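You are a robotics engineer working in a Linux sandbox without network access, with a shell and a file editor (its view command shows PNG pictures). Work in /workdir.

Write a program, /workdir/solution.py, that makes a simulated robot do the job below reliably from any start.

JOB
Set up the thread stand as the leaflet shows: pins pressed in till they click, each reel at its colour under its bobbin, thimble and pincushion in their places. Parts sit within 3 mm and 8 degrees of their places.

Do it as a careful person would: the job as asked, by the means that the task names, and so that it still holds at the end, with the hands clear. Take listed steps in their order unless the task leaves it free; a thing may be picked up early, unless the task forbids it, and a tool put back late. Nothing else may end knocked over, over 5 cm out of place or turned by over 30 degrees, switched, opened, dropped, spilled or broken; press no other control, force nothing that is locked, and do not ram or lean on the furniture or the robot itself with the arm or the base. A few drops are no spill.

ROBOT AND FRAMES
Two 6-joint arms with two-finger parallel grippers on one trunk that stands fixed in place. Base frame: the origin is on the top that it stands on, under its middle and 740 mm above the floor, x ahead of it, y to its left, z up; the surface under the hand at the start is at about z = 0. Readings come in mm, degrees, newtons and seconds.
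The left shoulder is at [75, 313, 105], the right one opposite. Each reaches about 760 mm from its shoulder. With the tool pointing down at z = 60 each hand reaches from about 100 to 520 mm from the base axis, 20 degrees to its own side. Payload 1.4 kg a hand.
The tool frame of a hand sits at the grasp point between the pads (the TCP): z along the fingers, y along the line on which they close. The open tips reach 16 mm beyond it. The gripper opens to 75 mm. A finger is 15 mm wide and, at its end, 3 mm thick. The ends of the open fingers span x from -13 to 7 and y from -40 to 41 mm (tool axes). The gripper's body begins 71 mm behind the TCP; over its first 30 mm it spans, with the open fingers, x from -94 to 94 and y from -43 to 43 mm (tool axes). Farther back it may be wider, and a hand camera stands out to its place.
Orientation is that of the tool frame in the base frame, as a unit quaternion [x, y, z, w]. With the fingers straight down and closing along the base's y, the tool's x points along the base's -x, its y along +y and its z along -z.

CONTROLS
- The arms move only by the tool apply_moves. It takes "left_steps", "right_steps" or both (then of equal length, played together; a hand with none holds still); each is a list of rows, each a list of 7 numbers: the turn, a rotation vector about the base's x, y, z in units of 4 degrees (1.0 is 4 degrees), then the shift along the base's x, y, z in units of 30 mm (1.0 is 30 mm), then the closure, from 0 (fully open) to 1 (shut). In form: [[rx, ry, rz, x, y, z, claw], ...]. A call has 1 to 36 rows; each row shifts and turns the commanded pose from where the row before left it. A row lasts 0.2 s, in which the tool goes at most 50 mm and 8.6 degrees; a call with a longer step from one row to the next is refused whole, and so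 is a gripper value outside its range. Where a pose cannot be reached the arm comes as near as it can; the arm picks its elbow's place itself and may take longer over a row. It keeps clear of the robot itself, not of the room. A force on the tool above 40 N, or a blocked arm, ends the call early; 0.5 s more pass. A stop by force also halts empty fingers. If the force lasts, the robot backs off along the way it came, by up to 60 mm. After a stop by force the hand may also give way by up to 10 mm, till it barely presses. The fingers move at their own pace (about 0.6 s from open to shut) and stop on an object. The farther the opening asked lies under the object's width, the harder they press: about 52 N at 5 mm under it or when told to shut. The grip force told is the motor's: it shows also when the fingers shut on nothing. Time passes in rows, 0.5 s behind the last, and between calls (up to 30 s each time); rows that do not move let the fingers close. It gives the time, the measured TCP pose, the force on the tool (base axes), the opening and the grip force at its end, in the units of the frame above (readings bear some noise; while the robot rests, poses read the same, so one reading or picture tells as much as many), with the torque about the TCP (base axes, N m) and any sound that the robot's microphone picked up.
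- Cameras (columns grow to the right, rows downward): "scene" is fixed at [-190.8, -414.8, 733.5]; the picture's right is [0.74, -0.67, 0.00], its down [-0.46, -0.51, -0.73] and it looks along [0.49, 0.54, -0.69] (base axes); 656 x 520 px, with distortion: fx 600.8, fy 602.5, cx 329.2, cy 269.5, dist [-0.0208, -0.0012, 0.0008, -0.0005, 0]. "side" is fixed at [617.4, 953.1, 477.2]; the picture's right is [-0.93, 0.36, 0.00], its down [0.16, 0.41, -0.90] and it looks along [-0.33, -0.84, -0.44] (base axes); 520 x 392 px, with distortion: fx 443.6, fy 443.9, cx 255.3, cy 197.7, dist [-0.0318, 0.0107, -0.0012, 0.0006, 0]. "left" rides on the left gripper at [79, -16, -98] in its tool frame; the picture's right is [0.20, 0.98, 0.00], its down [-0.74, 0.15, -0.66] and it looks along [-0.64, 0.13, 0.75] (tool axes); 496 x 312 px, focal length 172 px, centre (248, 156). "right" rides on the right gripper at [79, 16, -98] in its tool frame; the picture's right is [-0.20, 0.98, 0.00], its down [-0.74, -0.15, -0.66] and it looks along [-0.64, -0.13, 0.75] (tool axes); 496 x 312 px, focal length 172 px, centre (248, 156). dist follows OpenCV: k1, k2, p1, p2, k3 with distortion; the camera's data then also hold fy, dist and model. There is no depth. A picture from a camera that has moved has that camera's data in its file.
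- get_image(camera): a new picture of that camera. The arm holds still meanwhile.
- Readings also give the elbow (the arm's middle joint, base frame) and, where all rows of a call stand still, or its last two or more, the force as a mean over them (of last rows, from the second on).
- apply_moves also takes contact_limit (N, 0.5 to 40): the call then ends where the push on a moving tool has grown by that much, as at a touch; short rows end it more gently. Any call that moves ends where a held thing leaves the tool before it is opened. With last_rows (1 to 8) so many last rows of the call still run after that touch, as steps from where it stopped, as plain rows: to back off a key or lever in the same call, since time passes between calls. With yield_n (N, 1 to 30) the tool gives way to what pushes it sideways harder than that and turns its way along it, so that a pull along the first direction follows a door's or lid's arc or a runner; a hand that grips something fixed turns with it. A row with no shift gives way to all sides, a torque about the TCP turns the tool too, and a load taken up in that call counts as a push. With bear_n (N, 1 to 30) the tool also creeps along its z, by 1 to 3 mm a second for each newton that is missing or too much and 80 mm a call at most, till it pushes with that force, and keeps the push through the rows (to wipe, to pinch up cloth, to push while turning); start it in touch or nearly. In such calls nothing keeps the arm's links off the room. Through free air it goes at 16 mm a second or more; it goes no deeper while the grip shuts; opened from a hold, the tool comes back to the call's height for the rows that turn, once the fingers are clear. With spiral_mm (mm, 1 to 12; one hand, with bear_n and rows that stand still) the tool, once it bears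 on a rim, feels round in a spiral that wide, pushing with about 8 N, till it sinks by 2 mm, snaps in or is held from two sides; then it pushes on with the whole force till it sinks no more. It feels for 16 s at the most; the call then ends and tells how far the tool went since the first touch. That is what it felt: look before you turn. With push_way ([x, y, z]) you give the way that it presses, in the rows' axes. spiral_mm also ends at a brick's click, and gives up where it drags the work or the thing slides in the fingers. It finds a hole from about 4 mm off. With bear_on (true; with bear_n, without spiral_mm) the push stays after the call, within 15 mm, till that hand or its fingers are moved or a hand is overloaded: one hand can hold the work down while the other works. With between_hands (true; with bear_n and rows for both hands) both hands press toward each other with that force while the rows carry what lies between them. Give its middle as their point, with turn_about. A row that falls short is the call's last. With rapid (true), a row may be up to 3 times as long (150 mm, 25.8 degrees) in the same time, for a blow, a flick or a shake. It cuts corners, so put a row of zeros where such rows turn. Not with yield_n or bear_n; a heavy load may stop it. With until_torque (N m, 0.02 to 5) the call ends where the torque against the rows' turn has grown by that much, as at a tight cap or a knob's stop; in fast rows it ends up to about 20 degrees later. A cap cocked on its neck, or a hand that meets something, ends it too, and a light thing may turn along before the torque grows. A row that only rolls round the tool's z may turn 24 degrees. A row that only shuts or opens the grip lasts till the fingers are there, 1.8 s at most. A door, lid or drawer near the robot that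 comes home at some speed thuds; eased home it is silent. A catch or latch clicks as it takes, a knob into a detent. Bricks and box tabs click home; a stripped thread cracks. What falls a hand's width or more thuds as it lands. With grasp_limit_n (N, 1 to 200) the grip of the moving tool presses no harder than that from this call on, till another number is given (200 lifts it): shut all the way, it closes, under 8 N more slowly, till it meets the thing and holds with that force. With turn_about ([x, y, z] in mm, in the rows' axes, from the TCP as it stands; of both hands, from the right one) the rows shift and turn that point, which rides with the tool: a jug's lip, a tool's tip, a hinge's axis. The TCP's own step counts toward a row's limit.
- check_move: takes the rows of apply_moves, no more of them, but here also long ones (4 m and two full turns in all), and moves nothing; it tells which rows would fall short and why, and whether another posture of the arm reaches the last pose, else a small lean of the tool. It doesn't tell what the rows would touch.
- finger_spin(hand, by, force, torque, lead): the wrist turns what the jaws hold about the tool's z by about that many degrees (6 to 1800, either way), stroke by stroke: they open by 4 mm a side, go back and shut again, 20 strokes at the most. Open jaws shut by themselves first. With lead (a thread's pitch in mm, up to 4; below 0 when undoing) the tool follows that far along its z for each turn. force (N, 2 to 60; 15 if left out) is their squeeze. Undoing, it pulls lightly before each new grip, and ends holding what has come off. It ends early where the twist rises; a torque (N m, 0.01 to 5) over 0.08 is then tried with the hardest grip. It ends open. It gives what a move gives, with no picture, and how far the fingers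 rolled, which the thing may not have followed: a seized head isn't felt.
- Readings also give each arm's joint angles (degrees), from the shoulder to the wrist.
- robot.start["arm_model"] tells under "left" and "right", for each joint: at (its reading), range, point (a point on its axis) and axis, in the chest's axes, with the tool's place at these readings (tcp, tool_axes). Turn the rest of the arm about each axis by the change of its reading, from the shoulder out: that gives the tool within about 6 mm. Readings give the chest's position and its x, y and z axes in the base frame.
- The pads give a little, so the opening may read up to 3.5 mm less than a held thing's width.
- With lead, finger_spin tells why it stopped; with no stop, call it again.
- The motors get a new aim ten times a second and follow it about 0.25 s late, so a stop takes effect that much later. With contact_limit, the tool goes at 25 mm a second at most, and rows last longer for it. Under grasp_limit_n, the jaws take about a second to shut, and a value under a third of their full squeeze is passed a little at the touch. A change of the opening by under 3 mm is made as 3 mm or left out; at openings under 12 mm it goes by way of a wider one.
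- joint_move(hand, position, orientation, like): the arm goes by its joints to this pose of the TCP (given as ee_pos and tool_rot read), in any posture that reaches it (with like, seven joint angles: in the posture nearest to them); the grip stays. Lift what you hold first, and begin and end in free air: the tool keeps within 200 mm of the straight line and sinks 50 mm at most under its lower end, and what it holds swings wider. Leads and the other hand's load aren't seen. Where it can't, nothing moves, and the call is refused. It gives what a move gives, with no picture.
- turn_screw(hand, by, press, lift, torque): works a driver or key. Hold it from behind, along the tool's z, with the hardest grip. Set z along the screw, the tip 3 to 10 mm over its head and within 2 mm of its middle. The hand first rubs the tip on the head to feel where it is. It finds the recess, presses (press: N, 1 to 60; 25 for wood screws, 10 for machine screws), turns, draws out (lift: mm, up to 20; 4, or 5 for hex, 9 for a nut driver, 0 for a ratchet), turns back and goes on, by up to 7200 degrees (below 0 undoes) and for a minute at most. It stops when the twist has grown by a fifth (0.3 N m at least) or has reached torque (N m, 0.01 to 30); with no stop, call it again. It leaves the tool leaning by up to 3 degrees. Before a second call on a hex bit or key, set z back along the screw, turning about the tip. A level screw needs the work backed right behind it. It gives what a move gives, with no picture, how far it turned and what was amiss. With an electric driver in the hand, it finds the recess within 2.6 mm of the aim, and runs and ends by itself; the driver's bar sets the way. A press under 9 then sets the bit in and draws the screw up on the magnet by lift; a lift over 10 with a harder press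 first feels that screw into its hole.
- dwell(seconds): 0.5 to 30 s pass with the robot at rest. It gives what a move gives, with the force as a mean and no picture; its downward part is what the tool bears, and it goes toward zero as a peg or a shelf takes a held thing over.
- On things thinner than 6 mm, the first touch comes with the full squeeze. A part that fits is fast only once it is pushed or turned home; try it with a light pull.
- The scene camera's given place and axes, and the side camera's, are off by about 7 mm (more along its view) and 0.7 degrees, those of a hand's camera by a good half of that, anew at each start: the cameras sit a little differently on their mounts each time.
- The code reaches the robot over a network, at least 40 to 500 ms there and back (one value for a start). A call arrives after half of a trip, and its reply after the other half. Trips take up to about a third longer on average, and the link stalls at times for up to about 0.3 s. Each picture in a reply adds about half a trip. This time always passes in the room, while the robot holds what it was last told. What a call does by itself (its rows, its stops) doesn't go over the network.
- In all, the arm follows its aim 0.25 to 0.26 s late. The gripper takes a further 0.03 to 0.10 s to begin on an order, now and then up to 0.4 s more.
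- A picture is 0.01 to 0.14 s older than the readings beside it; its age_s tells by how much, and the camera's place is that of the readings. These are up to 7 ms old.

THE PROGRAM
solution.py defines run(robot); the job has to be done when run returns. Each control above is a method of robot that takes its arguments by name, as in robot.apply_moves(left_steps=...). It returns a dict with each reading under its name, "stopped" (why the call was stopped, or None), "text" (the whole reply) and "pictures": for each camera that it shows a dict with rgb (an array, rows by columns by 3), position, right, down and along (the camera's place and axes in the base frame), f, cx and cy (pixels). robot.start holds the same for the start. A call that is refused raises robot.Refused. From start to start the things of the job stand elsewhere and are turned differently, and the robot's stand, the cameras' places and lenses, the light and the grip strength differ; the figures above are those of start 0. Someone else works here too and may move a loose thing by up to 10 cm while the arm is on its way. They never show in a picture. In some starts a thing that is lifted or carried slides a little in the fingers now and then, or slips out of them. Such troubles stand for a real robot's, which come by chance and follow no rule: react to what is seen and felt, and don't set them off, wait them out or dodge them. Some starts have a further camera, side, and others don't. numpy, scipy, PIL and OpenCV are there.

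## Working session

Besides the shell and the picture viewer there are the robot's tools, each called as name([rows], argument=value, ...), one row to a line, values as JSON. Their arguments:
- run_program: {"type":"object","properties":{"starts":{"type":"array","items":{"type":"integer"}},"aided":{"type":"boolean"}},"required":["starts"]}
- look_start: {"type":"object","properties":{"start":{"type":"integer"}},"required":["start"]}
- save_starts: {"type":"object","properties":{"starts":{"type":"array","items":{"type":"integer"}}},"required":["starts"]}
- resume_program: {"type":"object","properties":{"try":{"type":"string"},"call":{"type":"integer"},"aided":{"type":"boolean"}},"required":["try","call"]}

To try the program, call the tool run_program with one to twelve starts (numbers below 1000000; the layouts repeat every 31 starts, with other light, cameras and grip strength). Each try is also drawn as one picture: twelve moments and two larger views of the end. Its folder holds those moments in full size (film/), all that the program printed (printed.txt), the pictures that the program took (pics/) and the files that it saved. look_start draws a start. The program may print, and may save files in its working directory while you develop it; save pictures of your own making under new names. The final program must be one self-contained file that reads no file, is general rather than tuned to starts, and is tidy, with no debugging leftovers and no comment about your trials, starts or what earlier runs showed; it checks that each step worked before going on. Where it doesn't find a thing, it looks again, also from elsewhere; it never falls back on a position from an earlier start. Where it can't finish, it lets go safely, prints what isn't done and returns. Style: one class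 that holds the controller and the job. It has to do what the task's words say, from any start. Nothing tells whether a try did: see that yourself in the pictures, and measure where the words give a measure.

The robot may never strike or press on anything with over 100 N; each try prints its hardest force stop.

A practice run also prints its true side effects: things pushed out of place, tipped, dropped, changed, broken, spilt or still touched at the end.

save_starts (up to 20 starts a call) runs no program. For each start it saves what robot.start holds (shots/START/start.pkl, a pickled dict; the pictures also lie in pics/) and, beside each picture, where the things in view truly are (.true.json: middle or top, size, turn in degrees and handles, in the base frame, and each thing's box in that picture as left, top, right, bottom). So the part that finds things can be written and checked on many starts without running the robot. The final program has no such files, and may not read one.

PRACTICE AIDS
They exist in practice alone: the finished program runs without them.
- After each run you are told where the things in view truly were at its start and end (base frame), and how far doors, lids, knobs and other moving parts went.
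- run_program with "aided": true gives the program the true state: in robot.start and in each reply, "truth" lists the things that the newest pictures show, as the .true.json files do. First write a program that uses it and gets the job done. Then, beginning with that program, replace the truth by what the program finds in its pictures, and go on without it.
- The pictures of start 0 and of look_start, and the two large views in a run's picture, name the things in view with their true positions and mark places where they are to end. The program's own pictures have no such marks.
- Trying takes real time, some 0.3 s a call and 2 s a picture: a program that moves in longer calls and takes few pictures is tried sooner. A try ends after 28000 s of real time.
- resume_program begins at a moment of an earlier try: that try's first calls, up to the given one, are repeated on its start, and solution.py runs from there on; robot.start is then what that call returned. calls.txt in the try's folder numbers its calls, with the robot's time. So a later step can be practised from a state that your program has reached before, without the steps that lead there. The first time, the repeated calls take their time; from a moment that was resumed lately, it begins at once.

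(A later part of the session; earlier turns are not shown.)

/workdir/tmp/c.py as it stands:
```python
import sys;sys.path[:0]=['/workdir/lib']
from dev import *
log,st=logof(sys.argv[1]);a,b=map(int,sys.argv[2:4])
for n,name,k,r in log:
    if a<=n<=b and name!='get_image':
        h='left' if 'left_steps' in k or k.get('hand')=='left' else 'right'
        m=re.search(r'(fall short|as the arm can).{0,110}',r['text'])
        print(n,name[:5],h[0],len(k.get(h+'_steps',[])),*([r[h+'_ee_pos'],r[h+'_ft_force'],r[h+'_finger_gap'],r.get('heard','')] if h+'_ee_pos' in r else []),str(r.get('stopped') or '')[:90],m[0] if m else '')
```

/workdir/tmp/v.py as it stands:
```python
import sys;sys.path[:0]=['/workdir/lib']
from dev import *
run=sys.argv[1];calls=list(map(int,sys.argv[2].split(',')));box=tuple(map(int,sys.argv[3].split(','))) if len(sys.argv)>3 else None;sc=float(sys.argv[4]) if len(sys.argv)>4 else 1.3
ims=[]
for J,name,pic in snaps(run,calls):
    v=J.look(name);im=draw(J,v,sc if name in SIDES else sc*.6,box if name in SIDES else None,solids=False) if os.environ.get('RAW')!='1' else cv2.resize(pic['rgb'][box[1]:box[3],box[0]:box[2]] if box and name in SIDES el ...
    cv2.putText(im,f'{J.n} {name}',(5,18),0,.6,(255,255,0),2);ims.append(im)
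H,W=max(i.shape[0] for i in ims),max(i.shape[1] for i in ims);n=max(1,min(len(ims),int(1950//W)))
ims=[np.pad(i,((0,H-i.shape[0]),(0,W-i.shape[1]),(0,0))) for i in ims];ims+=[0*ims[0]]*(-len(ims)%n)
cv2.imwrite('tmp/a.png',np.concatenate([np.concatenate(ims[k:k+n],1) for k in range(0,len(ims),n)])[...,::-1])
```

```bash
cd /workdir && grep -A14 "plan purple bobbin" runs/027_start100/notes.txt | head -22 | cut -c1-170; python tmp/c.py 027_100 538 553 | cut -c1-250;  python tmp/v.py 027_100 541,544,547 0,0,496,312 1.3
```

```text
#528 plan purple bobbin 0.91 right [-0.34  0.04 -0.94] [0. 0. 1.] 37 [ -0.47 -92.35   0.  ] [0. 0. 1.]
#537 take 15.50 0 [-0.9  -9.79 -3.18]
#545 take 15.50 0 [  0.76 -10.26  -2.52]
#547 take 15.50 0 [ -1.07 -12.15  -2.86]
#547 TROUBLE the fingers do not get to it stopped in row 4 (right hand): the arm was blocked (forearm on the robot's body); the commanded pose is now the measured one sna
#550 barred right 0 29 (row 1: the arm would meet the robot's body; short by 21.0 mm and 6.0 degrees; a
#551 barred right 0 29 (row 1: the arm would meet the robot's body; short by 16.0 mm and 5.0 degrees; a
#552 barred right 0 29 (row 1: the arm would meet the robot's body; short by 16.0 mm and 5.0 degrees; a
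#553 barred right 0 29 (row 1: the arm would meet the robot's body; short by 16.0 mm and 5.0 degrees; a
#554 barred right 0 36 (row 1: the arm would meet the robot's body; short by 4.0 mm and 1.0 degrees; an
#555 barred right 0 29 (row 1: the arm would meet the robot's body; short by 16.0 mm and 5.0 degrees; a
#556 barred right 1 31 (row 2: the arm would meet the robot's body; short by 13.0 mm and 6.0 degrees; a
#557 barred right 0 35 (row 1: the arm would meet the robot's body; short by 25.0 mm and 7.0 degrees; a
#558 barred right 0 36 (row 1: the arm would meet the robot's body; short by 4.0 mm and 1.0 degrees; an
#559 barred right 1 31 (row 2: the arm would meet the robot's body; short by 13.0 mm and 6.0 degrees; a
538 apply r 3 [27.3, -100.9, 32.1] [3.5, -0.8, 2.1] 36.8   
539 apply r 2 [27.7, -103.1, 32.1] [3.4, -0.3, 0.4] 36.8   
540 apply r 2 [27.2, -101.5, 33.1] [5.1, 1.3, 1.8] 36.8   
541 apply r 2 [27.8, -102.8, 31.3] [3.8, -0.7, 2.4] 36.8   
542 apply r 2 [27.9, -104.3, 32.0] [4.8, -1.2, 2.6] 36.8   
543 apply r 2 [27.3, -104.0, 33.6] [6.2, 1.3, 2.6] 36.8   
544 apply r 2 [24.5, -97.1, 33.4] [0.5, 0.6, -0.5] 36.8  stopped in row 2 (right hand): the arm was blocked (forearm on the robot's body); the comm 
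546 apply r 4 [26.6, -95.4, 33.7] [1.7, 0.2, 0.0] 36.8  stopped in row 4 (right hand): the arm was blocked (forearm on the robot's body); the comm 
548 joint r 0 [28.1, -100.0, 32.5] [5.1, -0.5, 2.6] 36.8   
549 apply r 11 [40.7, -150.0, 60.7] [-0.8, 0.8, 0.2] 36.8   
550 check r 29  fall short: row 1, 2, 3, 4, 16, 17, 18, 19, 20, 21, 22, 23, 24, 25, 26, 27, 28, 29 (row 1: the arm would meet the robot'
551 check r 29  fall short: row 1, 2, 19, 20, 21, 22, 23, 24, 25, 26, 27, 28, 29 (row 1: the arm would meet the robot's body; short by 1
552 check r 29  fall short: row 1, 2, 19, 20, 21, 22, 23, 24, 25, 26, 27, 28, 29 (row 1: the arm would meet the robot's body; short by 1
553 check r 29  fall short: row 1, 2, 19, 20, 21, 22, 23, 24, 25, 26, 27, 28, 29 (row 1: the arm would meet the robot's body; short by 1
```

```bash
cd /workdir && wc -l src/*.py && cat mk.py && cat src/0_head.py
```

```text
   321 src/0_head.py
   217 src/1_filter.py
   307 src/2_room.py
   460 src/3_vision.py
   159 src/4_motion.py
   360 src/5_job.py
   140 src/6_work.py
    38 src/dev.py
  2002 total
import sys,glob
s=''.join(open(f).read() for f in sorted(glob.glob('/workdir/src/[0-9]*.py')))
for a in sys.argv[1:]: s+=open(a).read()
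compile(s,'s','exec');open('/workdir/solution.py','w').write(s)
"""Sets up the thread stand: pins, reels, bobbins, pincushion and thimble.

One Kalman filter holds the errors of the arms and cameras and the places of all things. Every
picture corrects it, and every move is planned from it. Lengths are in mm, angles in radians.
"""
import contextlib
import itertools
import re
from types import SimpleNamespace as Record

import cv2
import numpy as np
from scipy.sparse.csgraph import dijkstra
from scipy.spatial.transform import Rotation

DEG = np.pi / 180
UP = np.array([0.0, 0.0, 1.0])

# The arms. Joint angles are counted so that the same chain serves both of them.
SIDES = {"left": 1, "right": -1}
LINKS = np.array([[20, 0, 105], [0, 0, 264], [245, 0, 60], [0, 0, -74], [0, 0, 0], [-44, 0, -166.25]])
AXES = (2, 1, 1, 1, 0, 2)
MASSES = np.array([1.2, 1.0, 0.4, 0.4, 0.7])
LIMITS = np.radians([[-148, -88, -88, -178, -88, -118], [148, 118, 85, -2, 88, 118]])
PLAY = np.radians([0.32, 0.62, 0.46, 0.38, 0.38, 0.45])
JERK = np.radians([0.05, 0.1, 0.13, 0.18, 0.18, 0.18])
STIFFNESS = np.array([80, 80, 80, 10, 10, 10.0])
FOLDED, RAISED = np.radians([[0, -33, 20, -10, 0, 0], [0, -4, -4, -12, 0, 0]])
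DOWN = np.diag([-1.0, 1.0, -1.0])
FULL_GAP = 75.0

# An arm's share of the filter: joint offsets, sag, backlash, camera mount, what these leave over, the shift of its
# base, and errors that grow with the joints' angles. Whatever the offsets are, the TCP is about where it reads when
# the arm is at home.
OFFSET, SAG, LASH, MOUNT, WOBBLE = slice(0, 6), slice(6, 10), 10, slice(11, 17), slice(17, 23)
BASE, GAIN = slice(23, 26), slice(26, 30)
ARM_MEAN = np.r_[np.zeros(6), np.radians([0.0, 0.1, 0.5, 1.5, -0.15]), np.zeros(12), 2, 0, 3, np.zeros(4)]
ARM_SPREAD = np.r_[np.radians([0.7, 0.9, 1.1, 2.7, 2.2, 2.5, 0.25, 0.3, 0.8, 1.5, 0.08]), 3.5, 2.5, 3.7,
                   np.radians([0.4] * 3 + [0.08, 0.11, 0.11, 0.16, 0.16, 0.16]), 3, 3, 4,
                   np.radians([0.2, 0.35, 0.35, 0.35])]
HOME = np.radians([0, 26, -16, -9, 0, 0])

# Colour classes after white balance: range of hue and least saturation.
TABLE_COLOUR = np.array([200.0, 192.0, 168.0])
HUES = {"red": (-11, 18, 0.18), "yellow": (39.5, 64, 0.36), "green": (66, 175, 0.13), "blue": (185, 238, 0.16),
        "purple": (240, 305, 0.13), "pink": (-58, -5, 0.13), "wood": (20, 41, 0.38), "brass": (34, 62, 0.45)}
COLOURS = ("red", "yellow", "green", "blue", "purple", "pink")

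# Round things: convex parts from bottom to top, each a colour class and its (radius, height) rings.
SHAPES = {
    "reel": [("own", [(13.9, 3.2), (13.9, 39.7)]), ("white", [(15, 39.7), (15, 42)]), (None, [(4.2, 42)])],
    "bobbin": [("own", [(10.3, 0), (10.3, 12)]), ("own", [(10.55, 12)]), (None, [(3.8, 12)])],
    "pincushion": [("wood", [(20.7, 0), (20.7, 19.4)]), ("red", [(19.4, 19.4), (20.5, 24.9), (14.6, 33), (4, 36)]),
                   (None, [(3.6, 37.6)])],
    "thimble": [("dull", [(9.4, 0), (8.2, 18)]), ("steel", [(8.2, 18), (6, 21), (0.5, 22)])],
    "pin": [("brass", [(5.5, 14.5), (5.5, 15.2)]), ("brass", [(2.5, 15.2), (2.5, 74.2), (1.4, 77.8)])],
    "dot": [("own", [(5.4, 0)])],
    "hole": [("shade", [(3.2, 0)])],
    "mast": [("odd", [(49.7, 4.5), (49.7, 43)])],
}
BARE = {"pin": [("brass", [(2.2, 0), (2.5, 1), (2.5, 14.5)])], "reel": [("white", [(15, 0), (15, 2.3)])]}
SIZES = {"reel": (15, 42), "bobbin": (10.5, 12), "pincushion": (21, 37), "thimble": (9.5, 22),
         "pin": (3, 79), "dot": (5.4, 0), "hole": (3.2, 0), "mast": (49.7, 45)}

# How a thing is taken: its width between the pads, how far over its foot the fingers end when it stands,
# how far from its foot they take it when it lies, and how much higher they may end where room is short.
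GRIPS = {"pin": (5, 46, 50, 14), "reel": (29, 19, 27, 11), "bobbin": (21, 2.5, 6, 4), "pincushion": (41, 14, 14, 1),
         "thimble": (18, 5, 10, 5)}
ALIKE = ("reel", "bobbin")
GRIP_SLACK = np.array([0.8, 0.6, 0.8, DEG, 1.5 * DEG, DEG])
YAWS, TILTS = np.arange(0, 360, 7.5) * DEG, np.arange(-50, 66, 5) * DEG

# Where a hand looks around: bearing and distance from its shoulder, turn and tilt of the tool.
LOOKOUTS = [(-70, 200, 0, 10), (-50, 230, -85, 8), (-35, 230, 0, 10), (-25, 330, 0, 25), (-15, 240, 85, 8),
            (5, 230, 0, 10), (5, 230, -85, 8), (15, 320, 0, 25), (45, 230, 0, 10), (60, 230, 85, 8), (85, 230, 0, 10)]

# The directions in which a wall may stand.
BEARINGS = np.array([[np.cos(angle), np.sin(angle), 0] for angle in np.arange(-105, 106, 15) * DEG])

# Places in the frames of the stand and of the pins' holder.
HOLES = np.array([[x, y, z] for y, z in ((-33, 24), (41, 48)) for x in (-105, -40, 25)], float)
DOTS = HOLES + [0, -27, 0.5]
RECESS, PEG = np.array([97.0, 37.0, 38.0]), np.array([97.0, -37.0, 24.0])
SOCKETS = np.array([[x, y, 8] for y in (-25, 25) for x in (-50, 0, 50)], float)

# How a thing goes on: its foot's height over the surface when seated, how far over that it enters,
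# and how far off the middle it still finds its way.
FITS = {"pin": (-14, 14, 1.3), "reel": (1.5, 63.5, 2.2), "bobbin": (43.5, 21.5, 1.9), "pincushion": (0, 10, 1.4),
        "thimble": (0, 14, 2.2)}
LEAFLET_LEAN = 28 * DEG
MAST_LEAN = -0.33
DETOUR, DRAG_COST = 25.0, 7.0


def require(condition, trouble):
    """Breaks off the step in hand unless a check holds."""
    if not condition:
        raise RuntimeError(trouble)


def turn(axis, angle):
    """Rotation matrices about one coordinate axis."""
    angle = np.asarray(angle, float)
    i, j = (axis + 1) % 3, (axis + 2) % 3
    matrix = np.zeros(angle.shape + (3, 3))
    matrix[..., axis, axis] = 1
    matrix[..., i, i] = matrix[..., j, j] = np.cos(angle)
    matrix[..., j, i], matrix[..., i, j] = np.sin(angle), -np.sin(angle)
    return matrix


def spin(vector):
    return Rotation.from_rotvec(vector).as_matrix()


def spin_of(matrix):
    return Rotation.from_matrix(matrix).as_rotvec()


def length(vectors):
    return np.linalg.norm(vectors, axis=-1)


def unit(vectors):
    return vectors / np.maximum(length(vectors), 1e-9)[..., None]


def uprighting(axis):
    """The shortest turns that set axes upright."""
    lean = np.cross(axis, UP)
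    return spin(unit(lean) * np.arctan2(length(lean), axis[..., 2])[..., None])


def across(axis):
    """Two unit vectors at right angles to an axis and to each other."""
    first = unit(np.cross(axis, np.eye(3)[np.argmin(np.abs(axis))]))
    return np.stack([first, np.cross(axis, first)])


def grid(*ranges):
    return np.stack(np.meshgrid(*ranges, indexing="ij"), -1).reshape(-1, len(ranges)).astype(float)


def span(low, high, step):
    return np.linspace(low, high, int(np.ceil(abs(high - low) / step)) + 1)


def attitude(yaw, tilt, lean=0.0):
    """Tool axes with the camera looking toward yaw, and the fingers tilted that way and leaning to its left."""
    return turn(2, yaw) @ turn(0, lean) @ turn(1, -np.asarray(tilt)) @ DOWN


def backing(tools, run):
    """The ways in which tools back off to the side that they lean to, by some run for each mm that they rise."""
    return UP - run * unit(np.round(tools[..., 2] * [1, 1, 0], 3))


def shoulder(hand):
    return np.array([60.0, 300.0 * SIDES[hand], 0.0])


def other_than(hand):
    return next(name for name in SIDES if name != hand)


def chain(joints, base=0.0):
    """The places of the joints and of the TCP, the joints' axes, and the tool's axes."""
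    places, axes, frame = [base + np.zeros(joints.shape[:-1] + (3,))], [], np.eye(3)
    for j, axis in enumerate(AXES):
        frame = frame @ turn(axis, joints[..., j])
        axes.append(frame[..., axis])
        places.append(places[-1] + frame @ LINKS[j])
    return np.stack(places, -2), np.stack(axes, -2), frame @ DOWN


def forward(joints, base=0.0):
    places, _, tool = chain(joints, base)
    return places[..., 6, :], tool


def steps_between(postures):
    """The turns and shifts of the tool from each posture to the next."""
    places, tools = forward(np.array(postures))
    return spin_of(tools[1:] @ np.swapaxes(tools[:-1], 1, 2)), np.diff(places, axis=0)


def inverse(place, tool):
    """The joint angles for poses of the TCP, counted from the arm's base; NaN where the arm is too short."""
    frame = tool @ DOWN
    wrist = place - frame @ LINKS[5]
    swing = np.arctan2(wrist[..., 1], wrist[..., 0])
    rest = turn(2, -swing) @ frame
    pitch = np.arctan2(rest[..., 0, 2], rest[..., 2, 2])
    out = length(wrist[..., :2]) - LINKS[3, 2] * np.sin(pitch) - LINKS[0, 0]
    up = wrist[..., 2] - LINKS[3, 2] * np.cos(pitch) - LINKS[0, 2]
    reach, upper, fore = np.hypot(out, up), length(LINKS[1]), length(LINKS[2])
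    with np.errstate(invalid="ignore"):
        lift = np.arctan2(out, up) - np.arccos((reach ** 2 + upper ** 2 - fore ** 2) / (2 * reach * upper))
        elbow = np.arccos((reach ** 2 - upper ** 2 - fore ** 2) / (2 * upper * fore))
    elbow = elbow - np.arctan2(LINKS[2, 0], LINKS[2, 2])
    return np.stack([swing, lift, elbow, pitch - lift - elbow, np.arcsin(np.clip(-rest[..., 1, 2], -1, 1)),
                     np.arctan2(rest[..., 1, 0], rest[..., 1, 1])], -1)


def gravity(joints):
    """The torques, in N m, of the arm's own weight on its second to fifth joint."""
    places, axes, tool = chain(joints)
    centres = np.stack([places[..., 1:3, :].mean(-2), places[..., 2:4, :].mean(-2), places[..., 3, :],
                        places[..., 4, :], places[..., 5, :] + tool @ [10, 0, 70]], -2)
    levers = np.stack([MASSES[j:] @ (centres[..., j:, :] - places[..., j + 1, None, :]) for j in range(4)], -2)
    return (np.cross(levers, -0.00981 * UP) * axes[..., 1:5, :]).sum(-1)


def camera_mount(hand):
    """The nominal place and axes of a hand's camera in its tool frame."""
    side = SIDES[hand]
    along, right = unit(np.array([-0.6428, 0.1328 * side, 0.7545])), np.array([0.2029 * side, 0.9792, 0])
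    down = unit(np.cross(along, right))
    return np.array([78.5, -16.2 * side, -97.7]), np.stack([np.cross(down, along), down, along], 1)


def finger(gap, side):
    """Points on the faces of one finger, in the tool frame."""
    points = []
    for z in span(16, -62, 6):
        rear = np.interp(-z, [-16, 28, 45], [-13, -58, -95])
        inner, outer = 0.06 * max(-z, 0), np.interp(-z, [-16, 10, 50], [3, 7.5, 24.5])
        points += [grid(span(rear, 7, 7), [inner, outer], [z]), grid([rear, 7], span(inner, outer, 6)[1:-1], [z])]
    return (np.concatenate(points) + [0, gap / 2, 0]) * [1, side, 1]


def prism(x, y, top, radius=0.0, half=(0.0, 0.0), yaw=0.0, bottom=0.0, slope=0.0):
    """An upright solid on a rounded rectangle. Its top may slope along its own x."""
    return [x, y, yaw, half[0], half[1], radius, bottom, top, slope]


def body_solids(bases):
    """The robot's mast and the arms' bases."""
    solids = [prism(0, 0, 45, 50), prism(0, 0, 62, 45, bottom=45), prism(0, 0, 100, 34, bottom=62)]
    solids += [prism(MAST_LEAN * (z - 60), 0, z + 20, 23, bottom=z - 20) for z in range(120, 900, 40)]
    for x, y, _ in bases:
        solids += [prism(x, y, 5, half=(38, 100)), prism(x, y, 140, 41)]
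    return np.array(solids)


def skirts(bases):
    """The room that the arms' bases take up beyond what is seen of them."""
    return np.array([prism(x, y, top, radius, half) for x, y, _ in bases
                     for top, radius, half in ((18, 0, (38, 100)), (38, 14, (25, 66)), (58, 27, (12, 33)))])


def prism_distance(points, solid, flat=False):
    """The signed distance of points from prisms, or with flat from their footprints."""
    x, y, yaw, half_x, half_y, radius, bottom, top, slope = np.transpose(solid)
    dx, dy = points[..., 0] - x, points[..., 1] - y
    along, aside = dx * np.cos(yaw) + dy * np.sin(yaw), dy * np.cos(yaw) - dx * np.sin(yaw)
    a, b = np.abs(along) - half_x, np.abs(aside) - half_y
    level = np.hypot(np.maximum(a, 0), np.maximum(b, 0)) + np.minimum(np.maximum(a, b), 0) - radius
    if flat:
        return level
    over = np.maximum((points[..., 2] - top - slope * along) / np.hypot(1, slope), bottom - points[..., 2])
    return np.where((level > 0) & (over > 0) & (slope == 0), np.hypot(level, over), np.maximum(level, over))


def prism_corners(solid):
    x, y, yaw, half_x, half_y, radius, bottom, top, slope = solid
    angles = (np.arange(16) + 0.5) * np.pi / 8
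    rim = np.c_[np.cos(angles), np.sin(angles)]
    rim = rim * radius + np.sign(rim) * [half_x, half_y]
    rim = np.linspace(rim, np.roll(rim, 1, 0), 5)[1:].reshape(-1, 2)
    corners = np.r_[np.c_[rim, np.full(len(rim), bottom)], np.c_[rim, top + slope * rim[:, 0]]]
    return corners @ turn(2, yaw).T + [x, y, 0]


def project(view, points):
    """The pixels of points; NaN for those far outside the field of view."""
    local = (points - view.place) @ view.axes
    with np.errstate(invalid="ignore"):
        flat = local[..., :2] / np.where(local[..., 2:] > 0.25 * length(local)[..., None], local[..., 2:], np.nan)
    return (flat * distortion(view, flat) + skew(view, flat)) * view.focal + view.centre


def distortion(view, flat):
    square = np.minimum((flat ** 2).sum(-1, keepdims=True), 1.0)
    return 1 + view.lens[0] * square + view.lens[1] * square ** 2


def skew(view, flat):
    pull = view.lens[[3, 2]]
    return 2 * flat * (flat @ pull)[..., None] + pull * (flat ** 2).sum(-1, keepdims=True)


def ray(view, pixels):
    """The directions in which pixels look, scaled to unit depth."""
    seen = flat = (np.asarray(pixels, float) - view.centre) / view.focal
    for _ in range(3):
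        flat = (seen - skew(view, flat)) / distortion(view, flat)
    return np.concatenate([flat, np.ones(flat.shape[:-1] + (1,))], -1) @ view.axes.T


def at_height(view, pixels, height):
    """Where the rays of pixels meet a level plane."""
    way = ray(view, pixels)
    return view.place + way * ((height - view.place[2]) / np.minimum(way[..., 2], -1e-3))[..., None]


def sample(image, pixels):
    """Bilinear samples of an image on a two-dimensional array of pixels; zero outside."""
    return cv2.remap(image, np.nan_to_num(pixels, nan=-9).astype(np.float32), None, cv2.INTER_LINEAR)


def paint(mask, pixels, value=1, margin=0):
    """Fills the convex hull of pixels."""
    pixels = pixels[np.isfinite(pixels[:, 0])]
    if len(pixels) > 2:
        hull = np.round(cv2.convexHull(pixels.astype(np.float32)) * 16).astype(np.int32)
        cv2.fillConvexPoly(mask, hull, value, shift=4)
        if margin:
            cv2.polylines(mask, [hull], True, value, 2 * margin, shift=4)
    return mask
```

```bash
cd /workdir && cat src/4_motion.py
```

```text
    # ---------------------------------------------------------------- moves

    def commands_for(self, hand, path, push):
        """The motors' commands that lead through true postures, allowing for the joints' errors, droop and play.

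        A push (N) for each posture leads the motors on so far that the tool presses straight down with it.
        """
        arm, path = self.arms[hand], np.asarray(path)
        places, axes, _ = chain(path)
        levers = np.cross(axes, places[:, 6:] - places[:, :6])[..., 2] / 1000
        motors = self.motor_joints(hand, path) - np.reshape(push, (-1, 1)) * levers / STIFFNESS
        commands, reached, way = [arm.command], arm.joints.copy(), np.zeros(6)
        for target in motors:
            moving = np.abs(target - reached) > 0.07 * DEG
            way, reached = np.where(moving, np.sign(target - reached), way), np.where(moving, target, reached)
            lead = np.where(moving, PLAY * way, np.clip(commands[-1] - target - arm.bias, -PLAY, PLAY))
            commands.append(np.clip(target + arm.bias + lead, LIMITS[0] + 0.5 * DEG, LIMITS[1] - 0.5 * DEG))
        turns, shifts = steps_between(commands)
        counts = np.maximum(length(turns) / (7.5 * DEG), length(shifts) / 44).astype(int) + 2
        return np.concatenate([np.linspace(a, b, n)[1:] for a, b, n in zip(commands, commands[1:], counts)]), way

    def rows_for(self, hand, commands):
        arm = self.arms[hand]
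        turns, shifts = steps_between([arm.command, *commands])
        return np.c_[turns / (4 * DEG), shifts / 30, np.full(len(shifts), 1 - arm.opening / FULL_GAP)].tolist()

    def drive(self, hand, path, touching=False, push=0.0):
        """Leads an arm through true postures, one a row."""
        arm = self.arms[hand]
        commands, way = self.commands_for(hand, path, push)
        for batch in np.split(commands, range(36, len(commands), 36)):
            self.take_readings(self.robot.apply_moves(**{f"{hand}_steps": self.rows_for(hand, batch)}))
            row = self.barred_row(hand, batch, self.reply["text"])
            if self.reply["stopped"]:
                arm.command, arm.in_step = arm.joints, False
            else:
                arm.command = batch[-1] if row is None else self.reached([arm.command, *batch][row:row + 2])
                arm.in_step &= row is None
            require(row is None, f"the {hand} arm fell short")
            require(not self.reply["stopped"] or np.any(push), f"the {hand} arm was stopped")
            require(not arm.load or self.has(hand, arm.load), "it left the fingers")
        if not touching:
            arm.bias = arm.bias + 0.5 * np.abs(way) * np.clip(arm.command - arm.joints - PLAY * way - arm.bias,
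                                                              -1.5 * DEG, 1.5 * DEG)

    def barred_row(self, hand, commands, answer):
        """The row that the robot does not let an arm reach, if any. Its posture is avoided for a while."""
        found = re.search(r"(?:fall short|as the arm can): rows? (\d+)", answer)
        if not found:
            return None
        row = min(int(found[1]), len(commands)) - 1
        self.arms[hand].barred = np.r_[self.arms[hand].barred[-30:], [commands[row]]]
        return row

    def reached(self, ends):
        """The command at which the last call's row between two commands has fallen short."""
        found = re.search(r"short by ([\d.]+) mm", self.reply["text"])
        left = float(found[1]) / max(length(steps_between(ends)[1][0]), 1) if found else 1
        return ends[1] + min(left, 1) * (ends[0] - ends[1])

    def has(self, hand, thing):
        return self.arms[hand].gap > 0.4 * GRIPS[thing.kind][0]

    def get_in_step(self, hand):
        """Tells the arm where it is as an absolute pose, if it is let, so that its commanded pose is known again."""
        arm = self.arms[hand]
        if not arm.in_step:
            command = np.clip(arm.joints + arm.bias, LIMITS[0] + DEG, LIMITS[1] - DEG)
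            place, tool = forward(command, shoulder(hand))
            with contextlib.suppress(self.robot.Refused):
                self.take_readings(self.robot.joint_move(hand=hand, position=place.tolist(),
                                                         orientation=Rotation.from_matrix(tool).as_quat().tolist()))
                arm.command, arm.in_step = command, True

    def path_to(self, hand, goal, beyond=()):
        """A clear path to a posture, or None. The robot has to allow it, and also some postures beyond it."""
        arm, margins = self.arms[hand], [16, 9, 4]
        self.get_in_step(hand)
        for _ in range(6 * np.isfinite([goal, *beyond]).all()):
            way, path = self.route(hand, goal, margins[0]), []
            if way is None:
                del margins[0]
                if not margins:
                    break
                continue
            for a, b in zip(way, way[1:]):
                places = forward(np.linspace(a, b, 9))[0]
                count = max(length(np.diff(places, axis=0)).sum() / 26, np.abs(b - a).sum() / (5 * DEG))
                shares = np.linspace(0, 1, int(count) + 5)[1:]
                path += list(a + (shares - 0.45 * np.sin(2 * np.pi * shares) / (2 * np.pi))[:, None] * (b - a))
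            commands = self.commands_for(hand, [*path, *beyond], 0)[0]
            last = len(commands) - len(beyond)
            commands = np.r_[commands[:last][::-(last // (36 - len(beyond)) + 1)][::-1], commands[last:]]
            answer = self.robot.check_move(**{f"{hand}_steps": self.rows_for(hand, commands)})["text"]
            row = self.barred_row(hand, commands, answer)
            if row is None:
                arm.trail = np.r_[arm.trail[-24:], way[:-1]]
                return path
            self.note("barred", hand, row, len(commands), answer[answer.find("(row"):][:80])
            if row >= len(commands) - 2 - len(beyond):
                break
        return None

    def travel(self, hand, goal):
        """Takes an arm through free air to a posture."""
        path = self.path_to(hand, goal)
        require(path, f"the {hand} arm finds no clear way")
        self.drive(hand, path)

    def glide(self, hand, place, tool, pace=5.0, touching=False):
        """Moves the TCP along a straight line, by pace a row."""
        start, axes = self.tool_pose(hand)
        twist = spin_of(tool @ axes.T)
        shares = np.linspace(0, 1, int(max(length(place - start) / pace, length(twist) / (2 * DEG))) + 2)[1:, None]
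        path = self.posture(hand, start + shares * (place - start), spin(shares * twist) @ axes)
        require(np.isfinite(path).all(), "it is out of reach")
        self.drive(hand, path, touching)

    def trim(self, hand, point, place, tool, tolerance):
        """Brings a point of the tool to where a pose would put it, by moving as few joints as will do."""
        goal = place + tool @ point
        for attempt in range(7):
            joints = self.true_joints(hand)
            places, axes, now = chain(joints, self.base(hand))
            here = places[6] + now @ point
            weights = np.array([1, 1, 0.5, 25, 25, 6])
            miss = np.r_[goal - here, spin_of(tool @ now.T)] * weights
            if length(miss) < tolerance or attempt == 6 or miss[2] < 0 and self.reply[f"{hand}_ft_force"][2] > 3.5:
                break
            slope = np.r_[np.cross(axes, here - places[:6]).T, axes.T] * weights[:, None]
            options = []
            for used in itertools.product((0, 1), repeat=6):
                step = np.linalg.lstsq(np.r_[slope * used, 8 * np.eye(6)], np.r_[miss, np.zeros(6)], rcond=None)[0]
                step[np.abs(step) < 0.08 * DEG] = 0
                jerk = ((slope * JERK * (step != 0)) ** 2).sum()
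                options.append((length(miss - slope @ step) ** 2 + 0.5 * jerk, step))
            step = min(options, key=lambda option: option[0])[1]
            if not step.any():
                break
            self.drive(hand, [joints + step] * 2)

    def set_gap(self, hand, gap, squeeze=200):
        arm = self.arms[hand]
        arm.opening = float(np.clip(gap, 0, FULL_GAP))
        rows = [[0] * 6 + [1 - arm.opening / FULL_GAP]] * 3
        self.take_readings(self.robot.apply_moves(**{f"{hand}_steps": rows}, grasp_limit_n=squeeze))

    def look(self, name, sought=None):
        """Takes a picture and learns from it."""
        view = self.view_of(name, self.robot.get_image(camera=name)["pictures"][name])
        arm = self.arms.get(name)
        if arm and arm.tips_seen < 3 and arm.gap > 60 and not arm.load:
            self.calibrate_camera(view)
            self.mask_arms(view)
        if arm and arm.load:
            self.see_load(view, arm.load)
        self.see(view, sought)
        return view
```

```bash
cd /workdir && cat src/5_job.py
```

```text
    # ---------------------------------------------------------------- finding everything

    def park(self, hand, work=(0, 0)):
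        if np.abs(self.true_joints(hand) - self.parking(hand, work)).max() > 6 * DEG:
            self.travel(hand, self.parking(hand, work))

    def fixed_views(self):
        return [self.view_of(name, self.robot.get_image(camera=name)["pictures"][name]) for name in self.cameras]

    def survey(self):
        """Finds the furniture with the fixed cameras, then looks around with both hands."""
        views = [self.view_of(name, self.robot.start["pictures"][name]) for name in self.cameras]
        for hand in SIDES:
            self.get_in_step(hand)
            self.look(hand)
            start = self.true_joints(hand)
            self.drive(hand, np.linspace(start, start - [0, 22 * DEG, 0, 0, 0, 0], 9)[1:])
            self.travel(hand, FOLDED)
        views += self.fixed_views()
        for hand, side in SIDES.items():
            self.travel(hand, FOLDED - [20 * side * DEG, 0, 0, 0, 0, 0])
        views += self.fixed_views()
        self.find_furniture(views, [self.stand, self.leaflet, self.holder])
        fixed, views = views, views + self.look_around()
        if sum(dot.sightings > 0 for dot in self.dots) < 4:
            self.find_furniture(views, [self.stand])
            views = fixed + self.look_around()
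        self.find_furniture([view for view in views if view.name in self.cameras], [self.leaflet])
        self.find_furniture(views, [self.holder])
        for view in fixed:
            self.see(view)

    def look_around(self, sought=None):
        """Looks over the table with both hands and the fixed cameras, or until a sought thing is seen."""
        views = []
        for hand in SIDES:
            self.park(hand)
        for hand in SIDES:
            views += [self.look(name) for name in self.cameras if sought]
            for lookout in LOOKOUTS:
                if any(sought in view.seen for view in views):
                    return views
                views += self.look_from(hand, *lookout)
            self.park(hand)
        return views + [self.look(name) for name in self.cameras]

    def look_for(self, things):
        """Looks from several sides where some things should be. Gives those that are not to be seen."""
        for hand in sorted(SIDES, key=lambda name: length(self.middle_of(things[0]) - shoulder(name))):
            for yaw in (0, 70, -70):
                if things:
                    x, y, _ = (self.middle_of(things[0]) - shoulder(hand)) * [1, SIDES[hand], 0]
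                    out = np.hypot(x, y)
                    views = [] if out > 650 else self.look_from(
                        hand, np.arctan2(y, x) / DEG, np.clip(out - 20, 200, 380), yaw, np.clip(out / 10 - 20, 8, 25))
                    things = [thing for thing in things if not any(thing in view.seen for view in views)]
        return things

    def look_from(self, hand, bearing, out, yaw, tilt):
        """Looks from high over the table, if the hand can get there."""
        arm, bearing, yaw = self.arms[hand], bearing * SIDES[hand] * DEG, yaw * SIDES[hand] * DEG
        self.park(other_than(hand))
        if not arm.load:
            arm.opening = FULL_GAP
        for height in (185, 170, 155):
            place = shoulder(hand) + [out * np.cos(bearing), out * np.sin(bearing), height]
            joints = self.posture(hand, place, attitude(bearing + yaw, tilt * DEG))
            if self.leeway(hand, joints) > 2 * DEG:
                if self.clearance(hand, joints[None], max(arm.gap, arm.opening), load=arm.load) > 18:
                    if not self.attempt(self.travel, hand, joints):
                        return [self.look(hand)]
                break
        return []

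    def find_again(self, frame):
        """Finds the stand or the holder after it has been moved."""
        self.loosen(frame, 40, 10 * DEG)
        self.find_furniture(self.look_around(), [frame])
        for thing in self.things:
            if thing.frame is frame:
                thing.misses = 0
        for name in self.cameras:
            self.look(name)

    # ---------------------------------------------------------------- taking

    def see_load(self, view, thing):
        """Measures how the held thing sits in the fingers, also after it has slid in them.

        A pin looks alike all along its length, so how far it has slid is left to the touch.
        """
        (place, tool), grip = view.tool, thing.grip
        foot, axis, slack = place + tool @ grip.foot, tool @ grip.axis, np.diag(grip.slack) @ np.kron(np.eye(2), tool.T)
        clear = self.clear_of(view, thing, foot, axis, *self.solids())
        best = self.fit(view, thing, foot, axis, clear, slack, place) or Record(support=0)
        if best.support < 0.6 and thing.kind != "pin":
            fits = [self.fit(view, thing, foot - slide * UP, axis, clear, 2 * slack, place) 
                    for slide in span(-6, max(18, thing.height - 12), 3)]
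            slid = max(filter(None, fits), key=lambda fit: fit.support, default=best)
            if slid.support > max(best.support + 0.2, 0.55):
                self.note("slid", thing.foot, thing.axis, (slid.foot - place) @ tool, slid.axis @ tool, best.support, slid.support)
                best, grip.foot, grip.axis = slid, (slid.foot - place) @ tool, slid.axis @ tool
        self.note("load", best.support and best.amounts, best.support)
        if best.support > 0.45:
            thing.foot, thing.axis = (best.foot - place) @ tool, best.axis @ tool

    def above(self, plan, rise):
        """The place of the TCP at some height on its way down to a thing."""
        return self.pose_of(plan.thing)[0] - plan.tool @ plan.hold + rise * plan.way

    def approach(self, plan, slack):
        """Brings the open hand over a thing, if the robot lets it go on from there with some slack to all sides."""
        hand, thing = plan.hand, plan.thing
        foot, axis = self.pose_of(thing)
        places = [self.above(plan, share * self.lift(thing, axis)) for share in (1, 0.7, 0.45, 0.2)]
        places += [self.above(plan, 0) + slack * np.r_[aside, -0.4] for aside in ((1, 0), (0, 1), (-1, 0), (0, -1))]
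        postures = self.posture(hand, np.array(places), plan.tool)
        work = np.r_[foot[:2], self.floor_under(thing, foot, axis)]
        if not self.clearance(hand, postures[:4], plan.gap, work, None, [thing]).min() > 1:
            return False
        self.park(other_than(hand), foot)
        if abs(self.arms[hand].opening - plan.gap) > 3:
            self.set_gap(hand, plan.gap)
        path = self.path_to(hand, postures[0], postures[1:])
        if path:
            thing.tried.append((hand, plan.tool, foot))
            self.drive(hand, path)
        return bool(path)

    def descend(self, plan):
        """Lowers the hand to the thing under it. Tells if it did, which it does not if the plan no longer fits."""
        thing, hand, tool = plan.thing, plan.hand, plan.tool
        planned, sightings = self.pose_of(thing), thing.sightings
        self.look(hand, thing)
        foot, axis = self.pose_of(thing)
        if not thing.misses and (length(foot - planned[0]) > 6 or length(axis - planned[1]) > 8 * DEG):
            thing.tried.pop()
            return False
        require(thing.misses < 2, "it is not where it was seen")
        high = min(self.lift(thing, axis) - 6, thing.height + 6 - GRIPS[thing.kind][1] * axis[2])
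        for rise in (high, 0 if plan.gap else 6):
            for _ in range(3):
                with contextlib.suppress(RuntimeError):
                    self.glide(hand, self.above(plan, rise), tool)
                    self.trim(hand, plan.hold, self.above(plan, rise), tool, 1.2)
                self.look(hand, thing if rise == high else None)
                off = length(self.above(plan, rise) - self.tool_pose(hand)[0])
                self.note("take", rise, thing.misses, self.above(plan, rise) - self.tool_pose(hand)[0])
                faint = thing.sightings > sightings and thing.kind in ("pin", "thimble")
                require(rise < high or not thing.misses or faint, "it is not where it was seen")
                require(length(self.pose_of(thing)[0] - foot) < 6, "it has been moved")
                if off < (3.5 if rise else 1.6):
                    break
            require(off < 6, "the fingers do not get to it")
        return True

    def drag(self, plan):
        """Takes a light hold of the thing at the fingers and slides it to where it has more room."""
        thing, hand, foot = plan.thing, plan.hand, self.pose_of(plan.thing)[0]
        place = self.above(plan, 0)
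        if plan.gap:
            self.set_gap(hand, 0, 4)
            self.note("soft", self.arms[hand].gap, self.tool_pose(hand)[0] - place)
        else:
            for place in place - span(0, 6, 1.5)[:, None] * UP:
                self.glide(hand, place, plan.tool, 2, True)
                if self.tool_pose(hand)[0][2] > place[2] + 2:
                    break
        steps = turn(2, YAWS)[:, None, :, 0] * span(0, 55, 5)[:, None]
        joints = np.nan_to_num(self.posture(hand, place + steps, plan.tool))
        room = prism_distance((foot + steps)[..., None, :], self.solids([thing])[1], flat=True).min(-1)
        clear = np.array([self.clearance(hand, path, plan.gap, foot, None, [thing]) for path in joints])
        score = np.minimum(room, 50).mean(1) + 2 * np.minimum(clear, 8).mean(1)
        best = np.argmax(np.where(self.leeway(hand, joints).min(1) > 0, score, -np.inf))
        self.note("drag", steps[best, -1], room[best].round(), clear[best].round())
        self.leave_loose(thing, foot + steps[best, -1] / 2, UP, 15)
        self.drive(hand, joints[best], True)
        self.note("pulled", self.tool_pose(hand)[0] + plan.tool @ plan.hold - foot, self.reply[f"{hand}_ft_force"])
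        self.set_gap(hand, plan.gap)
        self.glide(hand, self.tool_pose(hand)[0] + 35 * backing(plan.tool, 0.45), plan.tool, touching=True)
        self.look(hand, thing)
        self.note("dragged", foot, self.pose_of(thing)[0], thing.misses)

    def take(self, plan):
        """Picks up the thing between the fingers."""
        thing, hand, arm = plan.thing, plan.hand, self.arms[plan.hand]
        self.set_gap(hand, 0)
        self.note("shut", arm.gap)
        if not 0.75 * GRIPS[thing.kind][0] - 1.2 < arm.gap < GRIPS[thing.kind][0] + 1.5:
            thing.fallen = True
            require(False, "the fingers missed it")
        (foot, axis), (place, tool) = self.pose_of(thing), self.tool_pose(hand)
        thing.hand, thing.done, thing.misses, arm.load = hand, False, 0, thing
        thing.foot, thing.axis = self.foot_first(thing, (foot - place) @ tool * [1, 0, 1], unit(axis @ tool * [1, 0, 1]))
        thing.grip = Record(foot=thing.foot, axis=thing.axis, up=tool[2], tries=0,
                            slack=GRIP_SLACK * (1 if axis[2] > 0.7 else 2))
        self.glide(hand, place + self.lift(thing, axis) * plan.way, tool, 4)
        self.look(hand)
        thing.tried.pop()

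    # ---------------------------------------------------------------- placing

    def offset(self, thing, seat):
        """Where a thing's foot is, counted from its seat."""
        return self.pose_of(thing)[0] - self.in_frame(seat.frame, seat.point)

    def stance_at(self, thing, seat):
        """The best tool axes with which the held thing goes onto a seat, or None."""
        up = thing.axis if seat.upright else thing.grip.up
        cost, tools = self.seatings(thing.hand, thing, thing.foot[None], up[None], seat)
        self.note("stance", cost.min(), tools[0, cost.argmin()][:, 0], tools[0, cost.argmin()][:, 2])
        return tools[0, cost.argmin()] if np.isfinite(cost).any() else None

    def carry(self, thing, seat, tool):
        """Takes the held thing to over a seat."""
        foot = self.in_frame(seat.frame, seat.point)
        thing.tried.append((thing.hand, tool, foot))
        self.park(other_than(thing.hand), foot)
        self.travel(thing.hand, self.posture(thing.hand, foot + seat.rise * UP - tool @ thing.foot, tool))
        return self.look(thing.hand)

    def move_foot(self, thing, seat, offset, tool, touching=False):
        """Brings the held thing's foot to an offset from its seat."""
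        tool = uprighting(tool @ thing.axis) @ tool if seat.upright else tool
        place = self.in_frame(seat.frame, seat.point) + offset - tool @ thing.foot
        self.glide(thing.hand, place, tool, 2.5 if length(offset - self.offset(thing, seat)) < 20 else 5, touching)
        if not touching:
            self.trim(thing.hand, thing.foot, place, tool, 0.35 * seat.play + 0.2)
        return self.offset(thing, seat)

    def press(self, hand, force):
        self.drive(hand, [self.true_joints(hand)] * 6, True, force * np.array([0.25, 0.5, 0.75, 1, 1, 1]))

    def press_home(self, thing, seat):
        """Presses a pin harder and harder as long as it sinks. Tells whether it has clicked."""
        self.heard = ""
        for force in (16, 22, 28):
            before = self.offset(thing, seat)[2]
            self.press(thing.hand, force)
            after = self.offset(thing, seat)[2]
            self.note("press", force, self.offset(thing, seat), self.reply[f"{thing.hand}_ft_force"], self.heard)
            if "snap" in self.heard or after > max(seat.entry - 7, before - 4):
                break
        self.drive(thing.hand, [self.true_joints(thing.hand)] * 4, True, force * np.array([0.5, 0.2, 0, 0]))
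        return "snap" in self.heard

    def enter(self, thing, seat, tool):
        """Dabs for the seat's opening, each time where it is likeliest to be, and pushes the thing home."""
        hand, spots = thing.hand, grid(span(-6, 6, 0.4), span(-6, 6, 0.4), [0])
        chance = np.exp(-0.5 * (length(spots) / 1.0) ** 2) + 0.03 * np.exp(-0.5 * (length(spots) / 3) ** 2)

        def finds(places):
            return 0.92 / (1 + (length(places[..., None, :] - spots) / seat.play) ** 6)

        for _ in range(12):
            aim = spots[np.argmax(finds(spots) @ chance)]
            for _ in range(3):
                self.move_foot(thing, seat, aim + (seat.entry + 4) * UP, tool)
                view = self.look(hand)
                off = self.offset(thing, seat)
                self.note("hover", aim, off, self.pose_of(thing)[1] / DEG, [t.name for t in view.seen if t.frame is seat.frame].__len__())
                require(thing.kind == "pin" or length((off - aim)[:2]) < 7, "something is in its way")
                if length((off - aim)[:2]) < 0.5 * seat.play + 0.3 or off[2] > seat.entry + 6:
                    break
            touch = self.move_foot(thing, seat, aim + (seat.entry - 6.5) * UP, tool, True)
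            self.note("dab", touch, self.reply[f"{hand}_ft_force"])
            if thing.kind == "pin":
                if self.press_home(thing, seat):
                    return
            elif touch[2] < seat.entry - 3:
                down = self.move_foot(thing, seat, touch * [1, 1, 0] - 0.5 * UP, tool, True)
                self.note("down", down, self.reply[f"{hand}_ft_force"])
                require(length(down[:2]) < 6, "it went down beside its seat")
                if down[2] < max(4, seat.entry - 9):
                    return
            if touch[2] > seat.entry + 2.5:
                thing.grip.foot = thing.grip.foot - thing.grip.axis * (touch[2] - seat.entry)
                thing.foot = thing.foot - thing.axis * (touch[2] - seat.entry)
            else:
                chance *= 1 - finds(touch * [1, 1, 0])
            self.move_foot(thing, seat, self.offset(thing, seat) * [1, 1, 0] + (seat.entry + 5) * UP, tool, True)
        require(False, "it does not go in")

    def put(self, thing, seat, tool):
        """Seats the held thing on the stand and lets go of it."""
        self.loosen(self.stand, 0.3, 0.1 * DEG)
        view = self.carry(thing, seat, tool)
        if not any(mark.frame is self.stand for mark in view.seen) and sum(dot.misses > 0 for dot in self.dots) > 1:
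            self.find_again(self.stand)
            return
        thing.grip.tries += 1
        self.enter(thing, seat, tool)
        self.note("seated", self.offset(thing, seat), self.tool_pose(thing.hand)[1][:, 0], self.state[self.stand.slot][2] / DEG)
        self.leave_seated(thing, seat)
        if thing not in self.let_go(thing, seat.rise).seen and thing.kind != "pin":
            self.confirm([thing])

    @staticmethod
    def leave_seated(thing, seat):
        thing.frame, thing.foot, thing.axis, thing.tried, seat.thing = seat.frame, seat.point, UP, [], thing
        thing.done, thing.fallen = True, False

    def confirm(self, things):
        """Makes sure that things are on their seats. Those that are not count as lost."""
        for thing in self.look_for(things):
            self.note("unconfirmed", thing.name)
            self.lose(thing)

    def lose(self, thing):
        """Notes that a thing has fallen from where it was."""
        self.leave_loose(thing, self.pose_of(thing)[0] * [1, 1, 0], UP, 40)
        thing.hand, thing.own.known, thing.tried, thing.fallen = None, False, [], True

    def set_aside(self, thing, goal):
        """Sets the held thing down on a clear spot, upright if it can, from where it can go on to its goal."""
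        options = []
        for upright in (True, False)[thing.kind == "pin":]:
            axis = UP if upright else self.tool_pose(thing.hand)[1] @ thing.axis
            height = 0 if upright else -self.floor_under(thing, np.zeros(3), uprighting(thing.grip.up) @ thing.axis)
            for spot in self.free_spots(thing.hand, self.in_frame(goal.frame, goal.point)):
                place, axes = self.frame_pose(self.stand)
                seat = Record(frame=self.stand, point=(spot + height * UP - place) @ axes, entry=0, rise=40,
                              upright=upright)
                tool = self.stance_at(thing, seat)
                if tool is not None:
                    onward = self.plans(thing, spot + height * UP, tool @ thing.axis, goal)
                    options.append((onward[0].cost if onward else np.inf, seat, tool))
                    if options[-1][0] < 12:
                        break
            if options:
                break
        require(options, "there is no room to set it down")
        _, seat, tool = min(options, key=lambda option: option[0])
        self.carry(thing, seat, tool)
        for height in span(seat.rise - 8, -3, 7):
            if self.move_foot(thing, seat, height * UP, tool, True)[2] > height + 4:
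                break
        foot, axis = self.pose_of(thing)
        axis = UP if seat.upright else unit(axis * [1, 1, 0])
        self.leave_loose(thing, foot - self.floor_under(thing, foot, axis) * UP, axis, 3)
        self.let_go(thing, seat.rise)

    def leave_loose(self, thing, foot, axis, spread):
        """Notes that a thing rests somewhere by itself."""
        middle = foot + axis * thing.height / 2
        self.set_frame(thing.own, [middle[0], middle[1], 0], [spread, spread, DEG])
        thing.frame, thing.axis, thing.done, thing.misses = thing.own, axis, False, 0
        thing.foot = foot - middle * [1, 1, 0]

    def let_go(self, thing, rise):
        """Opens the fingers, raises them clear and looks at the thing."""
        hand, arm = thing.hand, self.arms[thing.hand]
        thing.hand, arm.load, thing.misses = None, None, 0
        self.set_gap(hand, arm.gap + 13)
        place, tool = self.tool_pose(hand)
        self.glide(hand, place + rise * UP, tool, 6)
        view = self.look(hand, thing)
        self.note("placed", thing.name, thing in view.seen, thing.misses)
        return view
```

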